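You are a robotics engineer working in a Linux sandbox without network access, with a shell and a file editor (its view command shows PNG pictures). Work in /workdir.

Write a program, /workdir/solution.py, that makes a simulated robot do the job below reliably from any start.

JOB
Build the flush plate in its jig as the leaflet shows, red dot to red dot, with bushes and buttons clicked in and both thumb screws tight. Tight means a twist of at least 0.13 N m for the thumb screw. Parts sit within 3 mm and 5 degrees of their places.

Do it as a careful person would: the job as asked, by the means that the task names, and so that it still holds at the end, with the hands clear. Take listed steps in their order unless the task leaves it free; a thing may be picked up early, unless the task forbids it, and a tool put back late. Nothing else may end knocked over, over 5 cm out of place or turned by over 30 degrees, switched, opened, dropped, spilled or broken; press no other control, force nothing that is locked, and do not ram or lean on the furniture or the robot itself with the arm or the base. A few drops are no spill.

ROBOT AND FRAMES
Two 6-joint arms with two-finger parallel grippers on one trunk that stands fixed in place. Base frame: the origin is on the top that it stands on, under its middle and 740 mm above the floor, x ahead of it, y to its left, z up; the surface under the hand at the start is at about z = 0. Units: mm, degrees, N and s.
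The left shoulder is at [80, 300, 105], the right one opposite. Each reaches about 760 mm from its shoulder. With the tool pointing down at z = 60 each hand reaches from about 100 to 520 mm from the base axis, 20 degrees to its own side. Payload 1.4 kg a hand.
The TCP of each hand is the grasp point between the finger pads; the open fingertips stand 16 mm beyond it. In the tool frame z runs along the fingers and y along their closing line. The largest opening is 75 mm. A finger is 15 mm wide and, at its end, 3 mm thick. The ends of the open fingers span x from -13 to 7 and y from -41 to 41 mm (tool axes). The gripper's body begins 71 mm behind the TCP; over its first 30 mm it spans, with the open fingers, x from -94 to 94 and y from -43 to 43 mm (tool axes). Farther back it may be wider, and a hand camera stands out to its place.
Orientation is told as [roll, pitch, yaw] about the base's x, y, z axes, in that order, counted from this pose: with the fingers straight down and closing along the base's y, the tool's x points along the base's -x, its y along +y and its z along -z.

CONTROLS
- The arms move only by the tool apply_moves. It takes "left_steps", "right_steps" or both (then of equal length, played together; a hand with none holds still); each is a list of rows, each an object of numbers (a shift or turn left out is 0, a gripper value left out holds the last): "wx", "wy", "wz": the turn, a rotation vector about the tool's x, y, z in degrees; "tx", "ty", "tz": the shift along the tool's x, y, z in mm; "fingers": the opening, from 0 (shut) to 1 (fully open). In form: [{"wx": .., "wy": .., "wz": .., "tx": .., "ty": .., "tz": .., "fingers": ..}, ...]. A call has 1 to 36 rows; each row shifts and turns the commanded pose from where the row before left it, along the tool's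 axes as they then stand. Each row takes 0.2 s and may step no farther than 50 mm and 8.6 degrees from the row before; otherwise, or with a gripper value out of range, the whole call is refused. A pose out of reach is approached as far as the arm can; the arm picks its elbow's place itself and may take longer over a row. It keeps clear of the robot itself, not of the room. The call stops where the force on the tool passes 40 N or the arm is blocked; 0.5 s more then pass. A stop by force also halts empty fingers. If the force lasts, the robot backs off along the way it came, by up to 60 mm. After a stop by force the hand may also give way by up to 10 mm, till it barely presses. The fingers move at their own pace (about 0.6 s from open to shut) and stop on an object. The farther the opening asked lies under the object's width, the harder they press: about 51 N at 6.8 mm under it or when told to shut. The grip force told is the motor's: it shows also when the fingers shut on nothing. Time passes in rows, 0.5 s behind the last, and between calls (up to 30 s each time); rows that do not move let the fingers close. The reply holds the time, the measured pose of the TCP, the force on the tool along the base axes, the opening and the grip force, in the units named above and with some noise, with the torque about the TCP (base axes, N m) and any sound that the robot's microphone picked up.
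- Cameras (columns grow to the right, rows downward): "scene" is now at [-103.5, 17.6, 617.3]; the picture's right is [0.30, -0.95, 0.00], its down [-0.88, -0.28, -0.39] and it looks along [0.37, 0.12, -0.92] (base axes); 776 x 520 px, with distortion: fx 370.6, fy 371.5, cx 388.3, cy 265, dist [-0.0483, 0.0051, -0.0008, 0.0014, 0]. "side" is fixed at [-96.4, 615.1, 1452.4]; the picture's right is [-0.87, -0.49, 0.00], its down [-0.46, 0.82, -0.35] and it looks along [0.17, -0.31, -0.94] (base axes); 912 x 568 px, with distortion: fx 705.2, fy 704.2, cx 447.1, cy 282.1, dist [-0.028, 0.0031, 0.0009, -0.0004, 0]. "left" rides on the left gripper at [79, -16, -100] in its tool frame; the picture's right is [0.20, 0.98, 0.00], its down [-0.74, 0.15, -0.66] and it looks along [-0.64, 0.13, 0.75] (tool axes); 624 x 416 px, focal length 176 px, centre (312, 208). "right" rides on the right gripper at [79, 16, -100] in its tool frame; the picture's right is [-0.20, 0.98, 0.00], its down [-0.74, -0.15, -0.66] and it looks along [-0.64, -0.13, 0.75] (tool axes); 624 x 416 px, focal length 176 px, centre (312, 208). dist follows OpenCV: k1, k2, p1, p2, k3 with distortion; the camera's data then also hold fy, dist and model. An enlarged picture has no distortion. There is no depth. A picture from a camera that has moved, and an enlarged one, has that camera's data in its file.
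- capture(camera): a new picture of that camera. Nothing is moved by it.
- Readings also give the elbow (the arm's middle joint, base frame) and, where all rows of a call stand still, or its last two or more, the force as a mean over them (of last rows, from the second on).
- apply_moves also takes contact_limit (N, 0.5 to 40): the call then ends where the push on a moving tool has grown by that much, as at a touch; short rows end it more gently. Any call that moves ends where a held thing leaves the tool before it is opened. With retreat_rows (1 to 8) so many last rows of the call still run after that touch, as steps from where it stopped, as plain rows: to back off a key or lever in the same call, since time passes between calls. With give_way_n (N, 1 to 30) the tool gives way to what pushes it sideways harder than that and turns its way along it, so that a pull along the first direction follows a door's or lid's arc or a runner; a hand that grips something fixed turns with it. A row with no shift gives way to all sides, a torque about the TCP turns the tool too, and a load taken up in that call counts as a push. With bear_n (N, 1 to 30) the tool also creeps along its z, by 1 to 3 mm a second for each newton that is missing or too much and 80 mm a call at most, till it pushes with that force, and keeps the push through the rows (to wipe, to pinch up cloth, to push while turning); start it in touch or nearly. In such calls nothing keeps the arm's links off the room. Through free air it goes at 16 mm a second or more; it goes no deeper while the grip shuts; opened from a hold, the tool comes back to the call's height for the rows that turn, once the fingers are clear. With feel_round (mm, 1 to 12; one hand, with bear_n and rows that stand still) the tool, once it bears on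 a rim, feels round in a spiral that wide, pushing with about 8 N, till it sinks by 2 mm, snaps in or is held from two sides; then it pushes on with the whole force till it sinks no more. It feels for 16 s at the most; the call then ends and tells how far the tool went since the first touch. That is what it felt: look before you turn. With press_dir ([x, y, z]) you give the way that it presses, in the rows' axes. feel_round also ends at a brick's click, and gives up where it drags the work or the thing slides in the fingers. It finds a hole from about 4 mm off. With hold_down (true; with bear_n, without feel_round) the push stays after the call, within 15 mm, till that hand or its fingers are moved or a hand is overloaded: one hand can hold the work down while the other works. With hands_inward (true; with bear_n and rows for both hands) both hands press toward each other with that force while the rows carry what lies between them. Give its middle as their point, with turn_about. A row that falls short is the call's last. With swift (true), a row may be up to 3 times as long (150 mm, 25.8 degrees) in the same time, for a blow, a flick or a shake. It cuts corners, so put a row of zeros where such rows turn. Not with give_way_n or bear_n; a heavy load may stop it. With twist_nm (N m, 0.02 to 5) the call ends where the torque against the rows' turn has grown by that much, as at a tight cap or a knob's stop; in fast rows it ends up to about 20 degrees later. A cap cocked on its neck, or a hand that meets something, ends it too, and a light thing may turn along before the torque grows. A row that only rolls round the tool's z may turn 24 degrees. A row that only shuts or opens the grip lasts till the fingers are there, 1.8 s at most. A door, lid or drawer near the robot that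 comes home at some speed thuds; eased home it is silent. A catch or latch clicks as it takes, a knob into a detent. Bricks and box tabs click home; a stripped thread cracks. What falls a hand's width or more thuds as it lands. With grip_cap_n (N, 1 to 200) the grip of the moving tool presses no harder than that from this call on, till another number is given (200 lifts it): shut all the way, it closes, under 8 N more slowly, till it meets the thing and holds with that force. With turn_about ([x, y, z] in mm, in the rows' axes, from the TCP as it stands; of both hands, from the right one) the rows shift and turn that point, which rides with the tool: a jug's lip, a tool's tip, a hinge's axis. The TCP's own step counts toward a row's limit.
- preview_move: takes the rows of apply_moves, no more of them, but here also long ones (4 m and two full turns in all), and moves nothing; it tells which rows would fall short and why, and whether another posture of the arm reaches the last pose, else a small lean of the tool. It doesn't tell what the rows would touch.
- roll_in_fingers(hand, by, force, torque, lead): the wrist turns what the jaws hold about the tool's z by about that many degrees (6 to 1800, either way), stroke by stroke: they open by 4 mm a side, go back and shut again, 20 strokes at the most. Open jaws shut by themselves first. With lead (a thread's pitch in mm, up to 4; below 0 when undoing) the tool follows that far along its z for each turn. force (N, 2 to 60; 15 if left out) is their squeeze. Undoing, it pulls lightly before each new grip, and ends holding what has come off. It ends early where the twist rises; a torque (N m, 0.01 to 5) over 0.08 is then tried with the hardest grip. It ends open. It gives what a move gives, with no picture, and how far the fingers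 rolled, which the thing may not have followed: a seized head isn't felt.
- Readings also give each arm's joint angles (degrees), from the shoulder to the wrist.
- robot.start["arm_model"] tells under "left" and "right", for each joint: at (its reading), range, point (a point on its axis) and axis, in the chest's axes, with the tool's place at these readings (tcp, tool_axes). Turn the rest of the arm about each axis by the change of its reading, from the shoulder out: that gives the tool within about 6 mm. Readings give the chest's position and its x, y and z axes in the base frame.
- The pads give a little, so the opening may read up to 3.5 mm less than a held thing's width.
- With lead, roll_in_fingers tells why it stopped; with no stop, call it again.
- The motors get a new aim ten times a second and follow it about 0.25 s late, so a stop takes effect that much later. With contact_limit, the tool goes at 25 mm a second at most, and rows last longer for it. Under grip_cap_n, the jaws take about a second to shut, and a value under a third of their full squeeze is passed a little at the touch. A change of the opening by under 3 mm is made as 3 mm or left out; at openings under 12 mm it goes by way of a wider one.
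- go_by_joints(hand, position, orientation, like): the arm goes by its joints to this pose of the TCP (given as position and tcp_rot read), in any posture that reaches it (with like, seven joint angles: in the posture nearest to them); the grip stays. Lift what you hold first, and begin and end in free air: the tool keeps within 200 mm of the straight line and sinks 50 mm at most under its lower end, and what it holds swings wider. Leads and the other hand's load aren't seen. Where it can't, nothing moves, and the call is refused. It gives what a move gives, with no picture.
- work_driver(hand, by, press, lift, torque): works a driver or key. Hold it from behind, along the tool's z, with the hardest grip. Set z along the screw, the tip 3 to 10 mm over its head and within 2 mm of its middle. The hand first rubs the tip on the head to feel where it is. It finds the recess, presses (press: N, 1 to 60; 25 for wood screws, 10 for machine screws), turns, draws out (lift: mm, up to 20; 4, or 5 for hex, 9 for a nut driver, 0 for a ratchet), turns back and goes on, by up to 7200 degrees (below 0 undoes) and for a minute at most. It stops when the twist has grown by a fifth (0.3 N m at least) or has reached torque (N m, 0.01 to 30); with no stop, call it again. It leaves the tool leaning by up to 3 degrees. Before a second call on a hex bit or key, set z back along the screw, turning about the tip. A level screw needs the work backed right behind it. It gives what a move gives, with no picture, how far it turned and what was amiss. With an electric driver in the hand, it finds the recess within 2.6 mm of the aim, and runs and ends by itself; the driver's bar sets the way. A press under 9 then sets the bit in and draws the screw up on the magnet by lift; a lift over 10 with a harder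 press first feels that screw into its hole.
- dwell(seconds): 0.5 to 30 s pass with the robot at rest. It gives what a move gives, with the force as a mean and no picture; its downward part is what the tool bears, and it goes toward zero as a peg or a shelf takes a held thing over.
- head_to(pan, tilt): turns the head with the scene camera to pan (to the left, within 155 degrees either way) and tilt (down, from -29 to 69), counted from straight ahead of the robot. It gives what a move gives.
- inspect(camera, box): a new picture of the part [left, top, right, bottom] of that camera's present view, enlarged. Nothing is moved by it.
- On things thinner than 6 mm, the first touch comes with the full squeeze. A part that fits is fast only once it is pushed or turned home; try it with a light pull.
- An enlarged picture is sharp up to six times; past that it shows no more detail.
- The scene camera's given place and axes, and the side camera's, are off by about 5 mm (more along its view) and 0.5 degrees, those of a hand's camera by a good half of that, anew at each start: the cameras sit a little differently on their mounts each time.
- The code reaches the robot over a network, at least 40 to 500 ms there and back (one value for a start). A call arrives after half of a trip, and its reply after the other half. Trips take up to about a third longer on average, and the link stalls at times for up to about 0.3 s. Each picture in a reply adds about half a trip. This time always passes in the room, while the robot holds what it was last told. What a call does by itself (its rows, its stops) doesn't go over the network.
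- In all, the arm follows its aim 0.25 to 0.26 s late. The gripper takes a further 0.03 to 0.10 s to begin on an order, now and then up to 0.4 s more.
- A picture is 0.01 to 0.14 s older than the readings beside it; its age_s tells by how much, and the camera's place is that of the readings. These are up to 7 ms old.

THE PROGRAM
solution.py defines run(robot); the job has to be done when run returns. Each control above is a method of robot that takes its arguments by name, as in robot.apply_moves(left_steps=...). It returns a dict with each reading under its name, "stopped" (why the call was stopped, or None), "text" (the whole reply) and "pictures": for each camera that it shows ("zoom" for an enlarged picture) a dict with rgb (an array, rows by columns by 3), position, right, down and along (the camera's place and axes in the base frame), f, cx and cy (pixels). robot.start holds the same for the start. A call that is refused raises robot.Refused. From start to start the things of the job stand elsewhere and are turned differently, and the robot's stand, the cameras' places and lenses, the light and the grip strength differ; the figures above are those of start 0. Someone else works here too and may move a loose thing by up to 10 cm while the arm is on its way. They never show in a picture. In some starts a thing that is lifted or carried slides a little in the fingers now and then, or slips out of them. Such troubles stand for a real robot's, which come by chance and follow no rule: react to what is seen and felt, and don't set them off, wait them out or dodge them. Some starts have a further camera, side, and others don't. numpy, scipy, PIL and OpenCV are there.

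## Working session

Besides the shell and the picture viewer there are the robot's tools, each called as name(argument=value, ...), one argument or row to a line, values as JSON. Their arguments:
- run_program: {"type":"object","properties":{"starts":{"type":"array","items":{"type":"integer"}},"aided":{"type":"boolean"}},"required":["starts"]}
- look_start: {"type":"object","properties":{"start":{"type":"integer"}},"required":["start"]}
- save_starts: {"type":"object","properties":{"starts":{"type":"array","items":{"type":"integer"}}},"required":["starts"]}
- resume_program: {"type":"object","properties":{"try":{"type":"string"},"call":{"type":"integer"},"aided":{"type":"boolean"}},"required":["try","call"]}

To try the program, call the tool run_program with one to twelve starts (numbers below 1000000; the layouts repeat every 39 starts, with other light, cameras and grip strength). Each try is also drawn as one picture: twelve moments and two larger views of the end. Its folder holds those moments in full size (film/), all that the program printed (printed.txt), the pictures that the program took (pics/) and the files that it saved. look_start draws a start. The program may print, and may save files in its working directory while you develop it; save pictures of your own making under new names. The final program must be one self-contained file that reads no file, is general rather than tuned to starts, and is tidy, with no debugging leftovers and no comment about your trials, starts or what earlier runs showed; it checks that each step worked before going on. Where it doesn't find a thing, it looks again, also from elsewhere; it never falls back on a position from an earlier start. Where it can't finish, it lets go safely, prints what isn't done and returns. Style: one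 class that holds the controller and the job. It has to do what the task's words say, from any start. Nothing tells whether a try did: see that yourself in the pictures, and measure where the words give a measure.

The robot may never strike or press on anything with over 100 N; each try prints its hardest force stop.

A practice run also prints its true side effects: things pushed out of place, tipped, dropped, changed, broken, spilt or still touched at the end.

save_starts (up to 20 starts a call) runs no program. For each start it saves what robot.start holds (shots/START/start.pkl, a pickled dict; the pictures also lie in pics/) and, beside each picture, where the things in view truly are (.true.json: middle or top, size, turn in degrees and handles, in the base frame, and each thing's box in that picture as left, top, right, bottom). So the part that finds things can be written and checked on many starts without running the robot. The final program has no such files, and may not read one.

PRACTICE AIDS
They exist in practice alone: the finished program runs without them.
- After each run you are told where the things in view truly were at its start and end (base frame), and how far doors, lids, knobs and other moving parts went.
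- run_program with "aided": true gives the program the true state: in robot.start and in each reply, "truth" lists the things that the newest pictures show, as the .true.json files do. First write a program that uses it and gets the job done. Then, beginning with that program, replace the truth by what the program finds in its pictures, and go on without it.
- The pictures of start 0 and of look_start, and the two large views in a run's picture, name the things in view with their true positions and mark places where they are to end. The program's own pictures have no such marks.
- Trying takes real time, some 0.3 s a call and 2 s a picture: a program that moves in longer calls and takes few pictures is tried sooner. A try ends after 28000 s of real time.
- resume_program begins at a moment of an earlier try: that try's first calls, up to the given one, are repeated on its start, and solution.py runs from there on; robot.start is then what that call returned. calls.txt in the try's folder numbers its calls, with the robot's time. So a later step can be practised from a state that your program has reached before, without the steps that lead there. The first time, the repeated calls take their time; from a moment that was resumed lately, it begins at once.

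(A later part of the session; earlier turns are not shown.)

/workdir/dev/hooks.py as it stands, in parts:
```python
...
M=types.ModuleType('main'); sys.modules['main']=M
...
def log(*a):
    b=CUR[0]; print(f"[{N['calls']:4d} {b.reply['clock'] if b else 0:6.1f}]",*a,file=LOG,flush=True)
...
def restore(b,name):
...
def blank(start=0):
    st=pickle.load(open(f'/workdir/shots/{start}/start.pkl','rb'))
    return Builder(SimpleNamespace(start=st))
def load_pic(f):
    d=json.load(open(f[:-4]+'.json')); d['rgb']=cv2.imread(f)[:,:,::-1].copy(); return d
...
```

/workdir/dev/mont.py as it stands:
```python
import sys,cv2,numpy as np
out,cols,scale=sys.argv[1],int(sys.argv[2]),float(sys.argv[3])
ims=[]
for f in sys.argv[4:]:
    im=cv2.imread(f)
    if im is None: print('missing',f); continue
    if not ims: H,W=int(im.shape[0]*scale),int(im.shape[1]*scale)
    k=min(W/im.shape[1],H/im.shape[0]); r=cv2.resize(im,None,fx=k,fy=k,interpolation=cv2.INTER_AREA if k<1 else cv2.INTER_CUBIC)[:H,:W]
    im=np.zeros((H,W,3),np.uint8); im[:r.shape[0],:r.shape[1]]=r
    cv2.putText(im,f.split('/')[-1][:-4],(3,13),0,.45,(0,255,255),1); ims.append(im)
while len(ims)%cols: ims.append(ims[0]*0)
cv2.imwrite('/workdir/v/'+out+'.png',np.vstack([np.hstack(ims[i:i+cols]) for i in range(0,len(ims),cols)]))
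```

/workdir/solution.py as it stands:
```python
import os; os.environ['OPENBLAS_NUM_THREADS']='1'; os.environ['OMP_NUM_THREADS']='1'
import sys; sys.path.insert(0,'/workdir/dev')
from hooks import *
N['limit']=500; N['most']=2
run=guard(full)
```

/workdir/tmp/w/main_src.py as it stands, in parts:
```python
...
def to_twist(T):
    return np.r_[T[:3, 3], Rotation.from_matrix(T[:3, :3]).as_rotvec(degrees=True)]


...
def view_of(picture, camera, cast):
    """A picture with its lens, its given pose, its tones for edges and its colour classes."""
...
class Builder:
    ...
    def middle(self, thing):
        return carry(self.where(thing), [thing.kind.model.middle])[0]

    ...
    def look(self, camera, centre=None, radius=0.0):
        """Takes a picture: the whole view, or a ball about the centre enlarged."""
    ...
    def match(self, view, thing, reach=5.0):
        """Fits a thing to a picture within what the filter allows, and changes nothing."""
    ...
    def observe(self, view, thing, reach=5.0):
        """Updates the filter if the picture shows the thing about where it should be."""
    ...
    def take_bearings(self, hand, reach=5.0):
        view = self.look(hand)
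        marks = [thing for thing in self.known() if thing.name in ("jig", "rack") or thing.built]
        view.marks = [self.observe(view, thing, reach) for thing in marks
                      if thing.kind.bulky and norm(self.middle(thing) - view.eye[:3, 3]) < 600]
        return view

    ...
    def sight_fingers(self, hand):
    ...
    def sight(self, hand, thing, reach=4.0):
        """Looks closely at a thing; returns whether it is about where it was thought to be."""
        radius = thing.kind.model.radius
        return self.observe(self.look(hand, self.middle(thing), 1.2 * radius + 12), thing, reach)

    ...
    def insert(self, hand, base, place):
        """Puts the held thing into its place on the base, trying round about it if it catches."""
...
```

run_program(
  starts=[367,376],
  aided=false,
)

```text
start 367: the program ran to its end; ended at 682 s after 501 calls; force stops 0; side effects: fp screw1 is still touched; picture: runs/050_start367/film.png
truly, at the start (base frame, mm): back frame middle [159.0, 690.0, 16.0], turned -117.0 degrees; face plate middle [393.0, 603.0, 7.0], turned 98.0 degrees; blue push rod middle [623.0, -20.0, 6.0], turned -99.0 degrees; rocker middle [538.0, 14.0, 5.0], turned 26.0 degrees; green push rod middle [436.0, -233.0, 5.0], turned -140.0 degrees; rocker middle [82.0, -121.0, 5.0], turned 135.0 degrees; spring middle [304.0, 55.0, 45.0], turned -90.0 degrees; spring middle [304.0, 15.0, 45.0], turned -90.0 degrees; spring middle [304.0, -25.0, 45.0], turned -90.0 degrees; spring middle [304.0, -65.0, 45.0], turned -90.0 degrees; guide bush middle [161.0, 52.0, 9.0], turned -19.0 degrees; thumb screw middle [505.0, 46.0, 11.0], turned -126.0 degrees; large button middle [463.0, 332.0, 8.0], turned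 106.0 degrees; guide bush middle [126.0, -222.0, 9.0], turned 115.0 degrees; thumb screw middle [379.0, 7.0, 11.0], turned 77.0 degrees; small button middle [393.0, -96.0, 8.0], turned -96.0 degrees
truly, at the end (base frame, mm): back frame middle [294.0, 279.0, 34.0], turned -90.0 degrees; face plate middle [294.0, 279.0, 41.0], turned -90.0 degrees; blue push rod middle [294.0, 342.0, 24.0], turned 166.0 degrees; rocker middle [293.0, 351.0, 46.0], turned 90.0 degrees; green push rod middle [295.0, 218.0, 24.0], turned 142.0 degrees; rocker middle [294.0, 207.0, 46.0], turned -90.0 degrees; spring middle [276.0, 293.0, 37.0], turned -91.0 degrees; spring middle [312.0, 293.0, 37.0], turned -76.0 degrees; spring middle [276.0, 239.0, 37.0], turned -106.0 degrees; spring middle [312.0, 239.0, 37.0], turned 0.0 degrees; guide bush middle [294.0, 341.0, 23.0], turned -80.0 degrees; thumb screw middle [505.0, 46.0, 11.0], turned -126.0 degrees; large button middle [463.0, 332.0, 8.0], turned 106.0 degrees; guide bush middle [294.0, 217.0, 23.0], turned -51.0 degrees; thumb screw middle [294.0, 394.0, 70.0], turned 139.0 degrees; small button middle [393.0, -96.0, 8.0], turned -96.0 degrees
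KeyError('too many setbacks')
cpu 58 calls 501

start 376: the program ran to its end; ended at 723 s after 501 calls; force stops 0; side effects: fp cover is still touched; picture: runs/050_start376/film.png
truly, at the start (base frame, mm): back frame middle [147.0, 33.0, 16.0], turned -100.0 degrees; face plate middle [531.0, 151.0, 7.0], turned -150.0 degrees; blue push rod middle [75.0, -545.0, 5.0], turned -145.0 degrees; rocker middle [457.0, -735.0, 5.0], turned -136.0 degrees; green push rod middle [406.0, -692.0, 5.0], turned 11.0 degrees; rocker middle [484.0, -523.0, 5.0], turned -40.0 degrees; spring middle [275.0, -449.0, 45.0], turned -85.0 degrees; spring middle [278.0, -489.0, 45.0], turned -85.0 degrees; spring middle [282.0, -529.0, 45.0], turned -85.0 degrees; spring middle [285.0, -569.0, 45.0], turned -85.0 degrees; guide bush middle [469.0, -251.0, 9.0], turned 71.0 degrees; thumb screw middle [175.0, -341.0, 15.0], turned 173.0 degrees; large button middle [473.0, -363.0, 8.0], turned 35.0 degrees; guide bush middle [246.0, -722.0, 9.0], turned 89.0 degrees; thumb screw middle [365.0, -428.0, 11.0], turned 127.0 degrees; small button middle [382.0, -530.0, 8.0], turned 95.0 degrees
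truly, at the end (base frame, mm): back frame middle [296.0, -220.0, 34.0], turned -90.0 degrees; face plate middle [296.0, -221.0, 50.0], turned -90.0 degrees; blue push rod middle [296.0, -158.0, 24.0], turned 171.0 degrees; rocker middle [296.0, -292.0, 46.0], turned -89.0 degrees; green push rod middle [295.0, -282.0, 24.0], turned 174.0 degrees; rocker middle [296.0, -148.0, 46.0], turned 91.0 degrees; spring middle [277.0, -207.0, 37.0], turned -45.0 degrees; spring middle [313.0, -206.0, 37.0], turned -74.0 degrees; spring middle [278.0, -261.0, 37.0], turned -74.0 degrees; spring middle [313.0, -260.0, 37.0], turned -15.0 degrees; guide bush middle [296.0, -158.0, 23.0], turned 41.0 degrees; thumb screw middle [175.0, -341.0, 15.0], turned 173.0 degrees; large button middle [473.0, -363.0, 8.0], turned 35.0 degrees; guide bush middle [296.0, -282.0, 23.0], turned -101.0 degrees; thumb screw middle [365.0, -428.0, 11.0], turned 127.0 degrees; small button middle [382.0, -530.0, 8.0], turned 95.0 degrees
KeyError('too many setbacks')
cpu 97 calls 501
```

```bash
cd /workdir && cp tmp/solution_v49.py solution.py; awk '/STEP fit plate/{f=1} f' runs/050_start376/log.txt | grep -v "  apply" | head -32 | cut -c1-190; ls runs/050_start376/*.pkl | tr '\n' ' '; cat runs/049_start376/pics/495_left.json | tr -d ' \n' | cut -c1-600
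```

```text
[ 451  631.3] STEP fit plate
[ 451  631.3] PLAN plate [532.  152.3   0. ] tilt 0.1 yaw -150.3 left cost 6.1 rise 6 w 10 q [-19.  48.  61.  60. -10. -41.] tilt 15 via [190.  50.   0.] tilt 0.0 yaw -120.0
[ 455  648.0] see l jig  OK sup 0.78 seen 0.45 chi 3.0 d [-15.   -2.2  -5.2  -2.2   2.6   1.3] [ 295.9 -219.8   -0.1] tilt 0.1 yaw -90.0
[ 455  648.0] see l rack  OK sup 0.50 seen 0.75 chi 8.5 d [ 6.1  2.1 -5.   1.   0.4  0.4] [ 260.2 -550.6    0.1] tilt 0.1 yaw -85.1
[ 455  648.0] see l frame  OK sup 0.41 seen 0.87 chi 16.1 d [-3.2  1.1  1.4 -1.3  0.1 -0.1] [ 296.8 -220.1   17.2] tilt 0.0 yaw -90.0
[ 457  652.5] see l jig  OK sup 0.55 seen 0.67 chi 4.6 d [ 0.4 -8.3  3.3 -0.5 -0.3 -0.2] [ 295.9 -219.7   -0.1] tilt 0.1 yaw -90.0
[ 457  652.5] see l rack  NO sup 0.34 seen 1.00 chi 5.7 d [-0.4 -1.8  1.3  0.2 -0.2 -0.2] [ 260.3 -550.4    0.1] tilt 0.1 yaw -85.1
[ 457  652.5] see l frame  OK sup 0.39 seen 0.74 chi 0.9 d [ 0.  -0.1 -0.1  0.2 -0.  -0. ] [ 296.7 -220.2   17.3] tilt 0.0 yaw -90.0
[ 459  658.1] see l jig  OK sup 0.57 seen 0.64 chi 3.3 d [-0.2  5.5  1.1  1.1  0.3  0. ] [ 295.9 -219.7   -0.1] tilt 0.1 yaw -90.0
[ 459  658.1] see l rack  NO sup 0.43 seen 0.97 chi 10.2 d [-0.4  1.6 -2.  -0.4  0.2  0.1] [ 260.3 -550.4    0.1] tilt 0.1 yaw -85.1
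[ 459  658.1] see l frame  NO sup 0.33 seen 0.83 chi 7.7 d [ 0.2  0.9 -0.6 -0.5 -0.  -0. ] [ 296.7 -220.2   17.3] tilt 0.0 yaw -90.0
[ 461  662.2] see l jig  OK sup 0.55 seen 0.72 chi 10.2 d [ 6.   3.3  4.8 -1.3 -0.8  0.4] [ 295.6 -220.5   -0.1] tilt 0.1 yaw -90.1
[ 461  662.2] see l frame  OK sup 0.33 seen 0.66 chi 1.2 d [-1.1 -0.  -0.2  0.1 -0.  -0.1] [ 296.5 -220.8   17.2] tilt 0.0 yaw -90.1
[ 462  662.2] see l plate  OK sup 0.48 seen 0.99 chi 31.0 d [-4.1 -3.8  7.7  0.   0.8  0.8] [532.1 151.4   0.2] tilt 0.1 yaw -150.3
[ 466  667.3] see l plate  OK sup 0.70 seen 0.95 chi 29.0 d [-1.5 -5.7  2.8  0.7 -1.   0.3] [532.  152.3   0.2] tilt 0.1 yaw -150.2
[ 473  675.6] see l plate held OK sup 0.91 seen 0.91 chi 1.1 d [ 1.  -0.5  1.2 -0.1 -0.3 -0.3] [527.7 154.1  12. ] tilt 1.6 yaw -150.2
[ 475  679.8] see l jig  OK sup 0.64 seen 0.40 chi 8.1 d [ -7.2   3.2 -13.3  -0.5   1.2   0.9] [ 295.9 -220.1   -0.3] tilt 0.1 yaw -90.1
[ 475  679.8] see l frame  OK sup 0.56 seen 0.58 chi 6.4 d [ 0.7  0.2 -1.4  0.1 -0.1 -0. ] [ 296.7 -220.6   17. ] tilt 0.1 yaw -90.1
[ 480  688.0] PLAN plate [190.  50.   0.] tilt 0.0 yaw -120.0 right cost 2.8 rise 6 w 10 q [  72.   22.  101.   60.  -14. -102.] tilt 15 
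[ 483  696.8] see r jig  OK sup 0.80 seen 0.46 chi 0.8 d [-1.9 -0.2 -0.7  0.1  0.2  0.1] [ 295.8 -220.2   -0.3] tilt 0.1 yaw -90.1
[ 483  696.8] see r frame  OK sup 0.56 seen 0.27 chi 5.1 d [ 0.   0.2 -1.2 -0.  -0.1 -0. ] [ 296.7 -220.6   16.9] tilt 0.1 yaw -90.1
[ 484  696.8] see r plate  OK sup 0.91 seen 0.99 chi 2.8 d [7.9 1.  1.  0.  0.1 0.6] [187.3  42.6   0.1] tilt 0.1 yaw -119.4
[ 488  703.9] see r plate  OK sup 0.89 seen 0.94 chi 0.2 d [-0.9 -0.4  0.1 -0.   0.1 -0. ] [187.3  42.7   0.1] tilt 0.1 yaw -119.4
[ 493  710.1] see r plate held OK sup 0.92 seen 0.89 chi 0.1 d [-0.   0.1  0.1  0.1 -0.   0. ] [187.7  41.7  13.3] tilt 0.6 yaw -119.6
[ 495  715.4] see r jig  OK sup 0.77 seen 0.60 chi 0.8 d [-0.2  0.3 -0.6 -0.1  0.1 -0.2] [ 295.9 -220.1   -0.4] tilt 0.1 yaw -90.1
[ 495  715.4] see r rack  OK sup 0.92 seen 0.81 chi 0.2 d [ 0.4  0.1  0.1  0.  -0.  -0. ] [ 260.1 -551.     0.1] tilt 0.2 yaw -85.2
[ 495  715.4] see r frame  OK sup 0.69 seen 0.44 chi 2.4 d [-0.   0.   0.3  0.1  0.   0. ] [ 296.7 -220.4   16.9] tilt 0.1 yaw -90.1
[ 496  715.4] see r frame  OK sup 0.66 seen 0.40 chi 1.4 d [-0.  -0.   0.4  0.1  0.   0. ] [ 296.7 -220.4   16.9] tilt 0.1 yaw -90.1
[ 496  715.4] see r plate held OK sup 0.88 seen 0.89 chi 0.1 d [ 0.1 -0.1  0.  -0.   0.  -0. ] [ 296.9 -219.9   68.7] tilt 0.5 yaw -89.6
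[ 498  718.6] see r frame  OK sup 0.61 seen 0.45 chi 1.9 d [-0.5 -0.7  0.8 -0.1  0.   0.3] [ 296.7 -220.4   16.9] tilt 0.1 yaw -90.1
[ 498  718.6] see r plate held OK sup 0.89 seen 0.89 chi 0.1 d [ 0.  0. -0. -0. -0.  0.] [ 297.3 -221.4   50.2] tilt 0.5 yaw -90.6
[ 501  723.2] SETBACK put in a plate : 'too many calls'
runs/050_start376/c111.pkl runs/050_start376/c137.pkl runs/050_start376/c177.pkl runs/050_start376/c211.pkl runs/050_start376/c239.pkl runs/050_start376/c284.pkl runs/050_start376/c311.pkl runs/050_start376/c334.pkl runs/050_start376/c360.pkl runs/050_start376/c386.pkl runs/050_start376/c412.pkl runs/050_start376/c438.pkl runs/050_start376/c451.pkl runs/050_start376/crash.pkl runs/050_start376/rec.pkl {"position":[216.3,-80.0,190.4],"right":[0.8192,0.5629,-0.1098],"down":[0.2735,-0.2152,0.9375],"along":[0.5042,-0.798,-0.3302],"f":176.4,"cx":312.0,"cy":208.0,"age_s":0.035}
```

```bash
cd /workdir/tmp/w && cat > r376.py <<'EOF'
import sys; sys.path.insert(0,'/workdir/dev')
from replay import *
def load(run='050_start376',d='c451.pkl'):
    b=blank(25); restore(b,f'/workdir/runs/{run}/{d}'); return b
def setpic(b,f,hand='left'):
    p=load_pic(f); v=M.view_of(p,hand,b.casts[hand])
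    T=v.given@inv(b.brackets[hand]); e=Rotation.from_matrix((T@inv(DOWN))[:3,:3]).as_euler('xyz',degrees=True)
    b.reply=dict(b.reply); b.reply[hand+'_position']=T[:3,3]; b.reply[hand+'_tcp_rot']=e; b.reply[hand+'_grip_width']=75.
    return p
class R:
    def __init__(s,b): s.b=b; s.q=[]
    def capture(s,camera): return dict(pictures={camera:s.q.pop(0)})
    def inspect(s,camera,box): return dict(pictures={'zoom':s.q.pop(0)})
D='/workdir/runs/049_start376/pics/'
def show(b): log('   offset',b.offset['left'],'slack',b.slack['left'],'mount',to_twist(b.mount['left']),'root',to_twist(inv(ROOT['left'])@b.root['left']),'sd',np.sqrt(np.diag(b.P)[b.blocks['offset','left']]))
if __name__=='__main__':
    b=load(); r=b.robot=R(b); CUR[0]=b
    N['calls']=494; r.q=[setpic(b,D+'494_zoom.png')]; b.sight_fingers('left'); show(b)
    for n in (495,497,499):
        N['calls']=n; r.q=[setpic(b,D+f'{n}_left.png')]; b.take_bearings('left',20); show(b)
    N['calls']=501; r.q=[setpic(b,D+'501_left.png')]; b.take_bearings('left'); show(b)
    N['calls']=502; r.q=[setpic(b,D+'502_zoom.png')]; b.sight('left',b.plate,8); show(b)
    b2=load(d='crash.pkl'); log('later in 050'); show(b2)
EOF
rm -rf o; python3 r376.py; cut -c1-200 log.txt; python3 /workdir/dev/mont.py o376 3 0.68 o/*.jpg
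```

```text
[ 494  631.3]    offset [0. 0. 0. 0. 0. 0.] slack [0. 0. 0. 0. 0. 0.] mount [0. 0. 0. 0. 0. 0.] root [0. 0. 0. 0. 0. 0.] sd [0.7 0.7 0.7 3.  2.2 2.7]
[ 495  631.3] see l jig  OK sup 0.80 seen 0.60 chi 3.7 d [-14.8  -2.8  -5.2  -2.1   2.7   1.4] [ 295.9 -219.8   -0.1] tilt 0.1 yaw -90.0
[ 495  631.3] see l rack  OK sup 0.48 seen 0.76 chi 7.4 d [ 0.3  2.  -2.3 -0.1  0.4  0.3] [ 260.4 -550.4    0.1] tilt 0.1 yaw -85.1
[ 495  631.3] see l frame  OK sup 0.43 seen 0.82 chi 8.2 d [-0.7  0.9  0.5 -0.6  0.1 -0.1] [ 296.8 -220.    17.2] tilt 0.0 yaw -90.0
[ 495  631.3]    offset [ 0.  -0.7 -0.2 -1.8 -1.1 -1.2] slack [ 0.1  0.  -0.1 -0.5  0.  -0.1] mount [ 1.9 -0.6  1.9 -0.2 -0.  -0. ] root [ -7.5   2.3 -14.    0.1  -1.7   0. ] sd [0.5 0.6 0.7 0.9 0.7 0
[ 497  631.3] see l jig  OK sup 0.66 seen 0.56 chi 5.0 d [ -6.2  -3.  -11.   -0.9   1.2   0.2] [ 295.9 -219.6   -0.1] tilt 0.1 yaw -90.0
[ 497  631.3] see l rack  OK sup 0.72 seen 1.02 chi 37.1 d [-2.9 -2.8  9.6  0.2 -1.5 -0.5] [ 261.1 -549.8    0.1] tilt 0.1 yaw -85.0
[ 497  631.3] see l frame  OK sup 0.45 seen 0.82 chi 31.8 d [-0.3  1.3  1.2 -0.1  0.1 -0.1] [ 297.2 -219.4   17.2] tilt 0.1 yaw -89.9
[ 497  631.3]    offset [ 0.7 -0.7 -0.1 -1.6 -0.6 -2. ] slack [-0.2 -0.2 -0.3  0.1  0.3  0.1] mount [-4.1 -5.4 -4.3 -0.4 -0.  -0.1] root [-6.3 -4.1 -9.2 -0.1 -1.   0. ] sd [0.4 0.6 0.7 0.8 0.6 0.5]
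[ 499  631.3] see l jig  OK sup 0.50 seen 0.75 chi 7.6 d [-4.6 11.1  3.6  1.4  0.7  0.1] [ 296.2 -219.1   -0.1] tilt 0.1 yaw -89.9
[ 499  631.3] see l rack  NO sup 0.39 seen 0.34 chi 20.4 d [-0.5 -4.2  0.6  0.   0.  -0.5] [ 261.3 -549.6    0.1] tilt 0.1 yaw -85.0
[ 499  631.3] see l frame  OK sup 0.34 seen 0.81 chi 5.6 d [ 0.3  0.8 -0.5 -0.4  0.1 -0. ] [ 297.2 -219.6   17.2] tilt 0.0 yaw -90.0
[ 499  631.3]    offset [ 0.6 -0.7 -0.1 -1.8 -1.  -1.7] slack [-0.2  0.1  0.1 -0.2 -0.5  0.6] mount [-6.2 -4.5 -2.3 -0.5  0.1  0.1] root [-7.1 -1.4 -9.8 -0.  -1.1  0. ] sd [0.4 0.5 0.7 0.8 0.6 0.5]
[ 501  631.3] see l jig  OK sup 0.52 seen 0.66 chi 7.7 d [ 1.2 -6.2 -0.4 -2.1  0.1  0. ] [ 296.  -219.5   -0.1] tilt 0.1 yaw -90.0
[ 501  631.3] see l frame  OK sup 0.34 seen 0.59 chi 4.5 d [ 0.7  0.  -1.4 -0.2  0.3 -0.1] [ 297.  -220.2   17.2] tilt 0.1 yaw -90.1
[ 501  631.3]    offset [ 1.1 -0.7 -0.3 -2.4 -1.6 -2.2] slack [ 0.  -0.3 -0.3 -0.6  0.2 -0. ] mount [-6.2 -3.9 -3.6 -0.5  0.1  0.1] root [-11.4  -3.2 -10.1   0.2  -1.3   0. ] sd [0.3 0.5 0.7 0.7 0.4 0
[ 502  631.3] see l plate  NO sup 0.31 seen 1.00 chi 4.3 d [ 2.1  1.  -3.   0.  -0.4  0.3] [532.1 152.1  -0. ] tilt 0.1 yaw -150.3
[ 502  631.3]    offset [ 1.1 -0.7 -0.3 -2.4 -1.6 -2.2] slack [ 0.  -0.3 -0.2 -0.5  0.2 -0. ] mount [-6.2 -3.9 -3.6 -0.5  0.1  0.1] root [-11.4  -3.2 -10.1   0.2  -1.3   0. ] sd [0.3 0.5 0.7 0.7 0.4 0
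[ 502  723.2] later in 050
[ 502  723.2]    offset [ 0.  -1.7 -1.3 -0.2 -1.  -1.5] slack [-0. -0. -0. -0. -0. -0.] mount [-0.8 -2.5  4.9 -0.4 -0.   0.1] root [ -6.5   2.6 -20.7   0.1  -0.8   0. ] sd [0.2 0.4 0.5 0.6 0.4 0.4]
```

View /workdir/v/o376.png

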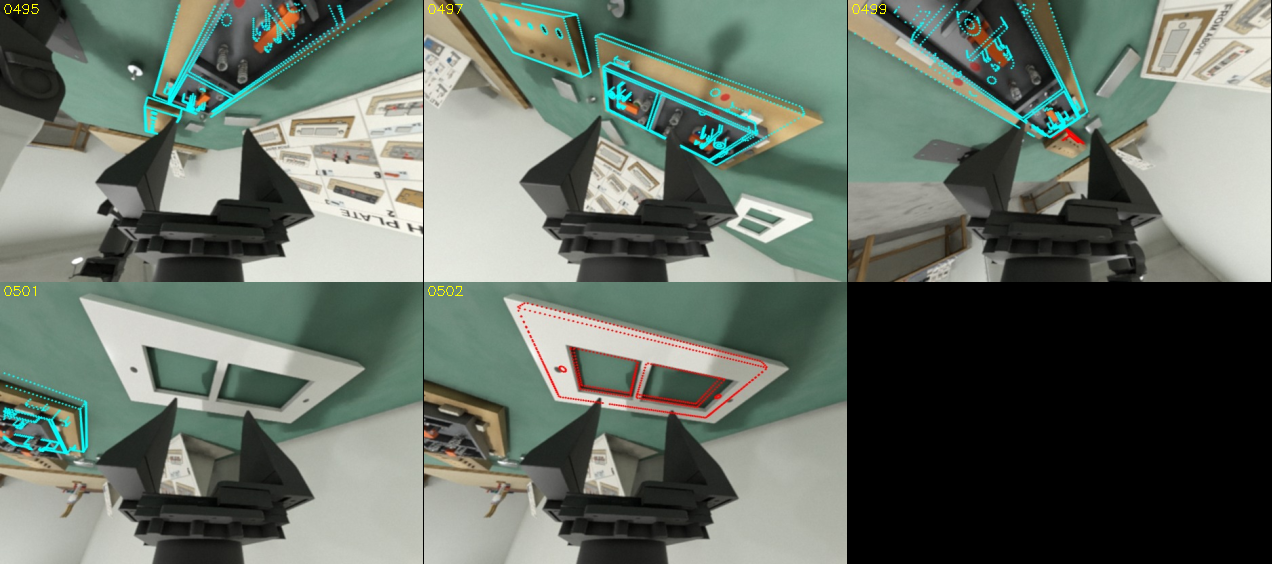

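```bash
cd /workdir/tmp/w && cat > calstat.py <<'EOF'
import glob,re,collections
rows=[]
for f in sorted(glob.glob('/workdir/runs/04[3458]_*/log.txt')+glob.glob('/workdir/runs/050_*/log.txt')):
    V={'l':collections.OrderedDict(),'r':collections.OrderedDict()}
    for l in open(f):
        m=re.match(r'\[ *(\d+).*\] see ([lr]) (jig|rack|frame) +(OK|NO) sup ([\d.]+) seen ([\d.]+) chi ([\d.]+)',l)
        if m: V[m[2]].setdefault(int(m[1]),{})[m[3]]=(float(m[5]),float(m[7]),m[4])
    for h in 'lr':
        v=list(V[h].values())[:3]
        if len(v)==3:
            best=[max(s for k,(s,c,o) in x.items()) for x in v]; chi=max(c for x in v for k,(s,c,o) in x.items() if o=='OK')
            rows.append((min(best),f.split('/')[3],h,best,chi))
rows.sort(); print(len(rows))
for r in rows[:22]: print(r)
import numpy as np; print(np.percentile([r[0] for r in rows],[10,25,50,90]), np.percentile([r[4] for r in rows],[50,75,90,97]))
EOF
python3 calstat.py; cat > r376b.py <<'EOF'
from r376 import *
b=load(); r=b.robot=R(b); CUR[0]=b
_fe=M.fit_edges
def fe(*a):
    x=_fe(*a); N['last']=x; return x
M.fit_edges=fe
r.q=[setpic(b,D+'494_zoom.png')]; b.sight_fingers('left'); log('fingers',N['last'].support,N['last'].x@N['last'].basis)
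for n in (501,514,526,497,495,499,538,550,562):
    N['calls']=n; r.q=[setpic(b,D+f'{n}_left.png')]; v=b.look('left')
    for t in (b.plate,b.jig,b.rack,b.frame):
        if norm(b.middle(t)-v.eye[:3,3])<600: b.observe(v,t,20)
show(b)
EOF
rm -rf o; python3 r376b.py; cut -c1-120 log.txt | head -32;  tail -1 log.txt
```

```text
98
(0.54, '044_start248', 'r', [0.54, 0.58, 0.63], 19.6)
(0.55, '045_start298', 'l', [0.88, 0.55, 0.68], 23.2)
(0.55, '050_start376', 'l', [0.78, 0.55, 0.57], 16.1)
(0.65, '050_start367', 'r', [0.65, 0.92, 0.95], 13.1)
(0.73, '043_start197', 'l', [0.73, 0.84, 0.88], 12.2)
(0.78, '044_start255', 'r', [0.78, 0.88, 0.92], 5.2)
(0.79, '045_start276', 'r', [0.95, 0.93, 0.79], 2.3)
(0.79, '050_start376', 'r', [0.82, 0.79, 0.81], 1.0)
(0.8, '044_start259', 'r', [0.83, 0.82, 0.8], 1.6)
(0.81, '044_start251', 'r', [0.96, 0.93, 0.81], 4.6)
(0.81, '045_start305', 'r', [0.81, 0.91, 0.94], 3.8)
(0.81, '048_start353', 'r', [0.82, 0.81, 0.81], 5.9)
(0.81, '048_start359', 'l', [0.81, 0.83, 0.82], 7.8)
(0.82, '043_start228', 'l', [0.93, 0.82, 0.92], 4.0)
(0.82, '044_start259', 'l', [0.86, 0.82, 0.83], 22.5)
(0.82, '044_start261', 'r', [0.83, 0.82, 0.82], 1.8)
(0.82, '048_start353', 'l', [0.83, 0.82, 0.87], 8.3)
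(0.83, '044_start234', 'l', [0.83, 0.86, 0.87], 5.0)
(0.83, '044_start252', 'r', [0.83, 0.91, 0.93], 2.5)
(0.83, '045_start282', 'l', [0.9, 0.83, 0.91], 2.7)
(0.83, '045_start285', 'l', [0.83, 0.87, 0.9], 6.5)
(0.83, '048_start364', 'l', [0.95, 0.83, 0.95], 4.5)
[0.81   0.8425 0.87   0.93  ] [ 3.15   4.9    7.8   16.415]
[   0  631.3] fingers 0.4759081131564878 [ 4.4 -0.3 -1.  -0.1 -0.  -0.3]
[ 501  631.3] see l plate  OK sup 0.92 seen 0.99 chi 7.1 d [  2.1 -15.9   2.5  -3.6  -3.6   1.9] [531.7 152.9   0. ] til
[ 501  631.3] see l jig  OK sup 0.81 seen 0.69 chi 1.0 d [-0.1  0.1 -0.8 -0.1  0.2  0. ] [ 296.1 -219.3   -0.1] tilt 0.1
[ 501  631.3] see l frame  OK sup 0.54 seen 0.76 chi 3.0 d [-0.2 -0.8  0.4 -0.1  0.   0. ] [ 296.8 -219.7   17.2] tilt 0
[ 514  631.3] see l plate  OK sup 0.91 seen 1.00 chi 2.6 d [ 2.2 -1.7 -0.8 -0.2 -0.2 -0.2] [531.9 153.   -0. ] tilt 0.2 
[ 514  631.3] see l jig  OK sup 0.79 seen 0.69 chi 0.6 d [-0.1  0.3 -0.5  0.   0.   0.1] [ 296.1 -219.2   -0.1] tilt 0.1
[ 514  631.3] see l frame  OK sup 0.60 seen 0.65 chi 2.3 d [-0.2 -0.7  0.3 -0.  -0.  -0. ] [ 296.7 -219.6   17.2] tilt 0
[ 526  631.3] see l plate  OK sup 0.91 seen 1.00 chi 0.3 d [ 0.3 -0.3 -0.1  0.  -0.   0. ] [532.  152.9  -0. ] tilt 0.2 
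[ 526  631.3] see l jig  OK sup 0.80 seen 0.68 chi 0.4 d [ 0.1  0.3 -0.3 -0.   0.   0. ] [ 296.  -219.2   -0.1] tilt 0.1
[ 526  631.3] see l frame  OK sup 0.58 seen 0.76 chi 2.0 d [-0.1 -0.7  0.2  0.   0.  -0. ] [ 296.7 -219.6   17.3] tilt 0
[ 497  631.3] see l plate  OK sup 0.69 seen 1.00 chi 2.5 d [ 7.7 -4.  -3.6 -0.3 -0.9 -0.1] [532.2 152.6   0. ] tilt 0.2 
[ 497  631.3] see l jig  OK sup 0.78 seen 0.80 chi 4.8 d [ 0.7  0.   4.2  0.3 -0.7  0. ] [ 296.  -219.3   -0. ] tilt 0.1
[ 497  631.3] see l rack  OK sup 0.90 seen 1.00 chi 1.3 d [ 0.   0.5 -0.6 -0.   0.1  0. ] [ 260.9 -549.9    0.1] tilt 0.
[ 497  631.3] see l frame  OK sup 0.69 seen 0.81 chi 3.6 d [-0.6  0.1  0.1  0.  -0.   0. ] [ 296.7 -219.6   17.3] tilt 0
[ 495  631.3] see l plate  NO sup 0.00 seen 0.00 chi 0.0 d [0. 0. 0. 0. 0. 0.] [531.9 152.4  -0. ] tilt 0.2 yaw -150.2
[ 495  631.3] see l jig  OK sup 0.89 seen 0.54 chi 1.0 d [-1.7  1.7  0.2  0.1 -0.1  0.1] [ 296.  -219.4   -0. ] tilt 0.1
[ 495  631.3] see l rack  OK sup 0.75 seen 0.79 chi 3.0 d [-1.9 -0.2  1.1 -0.2 -0.1 -0.1] [ 260.5 -550.2    0.1] tilt 0.
[ 495  631.3] see l frame  OK sup 0.71 seen 0.78 chi 0.6 d [-0.6  0.  -0.  -0.1  0.  -0. ] [ 296.6 -220.    17.3] tilt 0
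[ 499  631.3] see l plate  NO sup 0.00 seen 0.00 chi 0.0 d [0. 0. 0. 0. 0. 0.] [532.2 151.7  -0.1] tilt 0.2 yaw -150.3
[ 499  631.3] see l jig  OK sup 0.80 seen 0.54 chi 3.7 d [ 1.6  5.4  3.4  0.3 -0.1  0.2] [ 295.8 -219.8   -0. ] tilt 0.1
[ 499  631.3] see l rack  NO sup 0.00 seen 0.00 chi 0.0 d [0. 0. 0. 0. 0. 0.] [ 260.3 -550.3    0.1] tilt 0.1 yaw -85.1
[ 499  631.3] see l frame  OK sup 0.67 seen 0.74 chi 2.1 d [-0.4 -0.2 -0.2 -0.  -0.   0. ] [ 296.5 -220.    17.3] tilt 0
[ 538  631.3] see l plate  OK sup 0.91 seen 0.99 chi 0.7 d [ 1.4  0.1 -0.6 -0.2  0.  -0.2] [532.1 151.5  -0.1] tilt 0.2 
[ 538  631.3] see l jig  OK sup 0.79 seen 0.68 chi 0.7 d [ 0.1  0.4 -0.5  0.   0.   0.1] [ 295.8 -219.7   -0. ] tilt 0.1
[ 538  631.3] see l frame  OK sup 0.57 seen 0.76 chi 1.5 d [-0.1 -0.6  0.1 -0.   0.  -0. ] [ 296.4 -220.    17.3] tilt 0
[ 550  631.3] see l plate  OK sup 0.91 seen 0.99 chi 0.1 d [-0.2 -0.1  0.1  0.   0.   0. ] [532.1 151.5  -0.1] tilt 0.2 
[ 550  631.3] see l jig  OK sup 0.79 seen 0.68 chi 0.3 d [ 0.1  0.2 -0.1 -0.  -0.   0. ] [ 295.8 -219.7   -0. ] tilt 0.1
[ 550  631.3] see l frame  OK sup 0.57 seen 0.76 chi 1.5 d [-0.1 -0.6  0.1  0.   0.  -0. ] [ 296.4 -220.    17.3] tilt 0
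[ 562  631.3] see l plate  OK sup 0.91 seen 0.99 chi 0.6 d [ 0.5  0.6  0.   0.1 -0.  -0.1] [532.2 151.5  -0.1] tilt 0.2 
[ 562  631.3] see l jig  OK sup 0.79 seen 0.67 chi 0.6 d [ 0.1  0.2 -0.4 -0.   0.   0. ] [ 295.8 -219.7   -0. ] tilt 0.1
[ 562  631.3] see l frame  OK sup 0.60 seen 0.61 chi 1.9 d [-0.3 -0.6 -0.2  0.   0.  -0. ] [ 296.4 -220.    17.3] tilt 0
[ 562  631.3]    offset [ 0.6  1.  -0.5 -4.7 -0.3 -2.3] slack [ 0.2  0.1 -0.1 -0.  -0.2 -0. ] mount [-0.9  0.7  6.8  0. 
[ 562  631.3]    offset [ 0.6  1.  -0.5 -4.7 -0.3 -2.3] slack [ 0.2  0.1 -0.1 -0.  -0.2 -0. ] mount [-0.9  0.7  6.8  0.  -0.   0. ] root [-21.8  -3.8   0.7   0.2  -0.8   0. ] sd [0.2 0.4 0.6 0.7 0.3 0.4]
```

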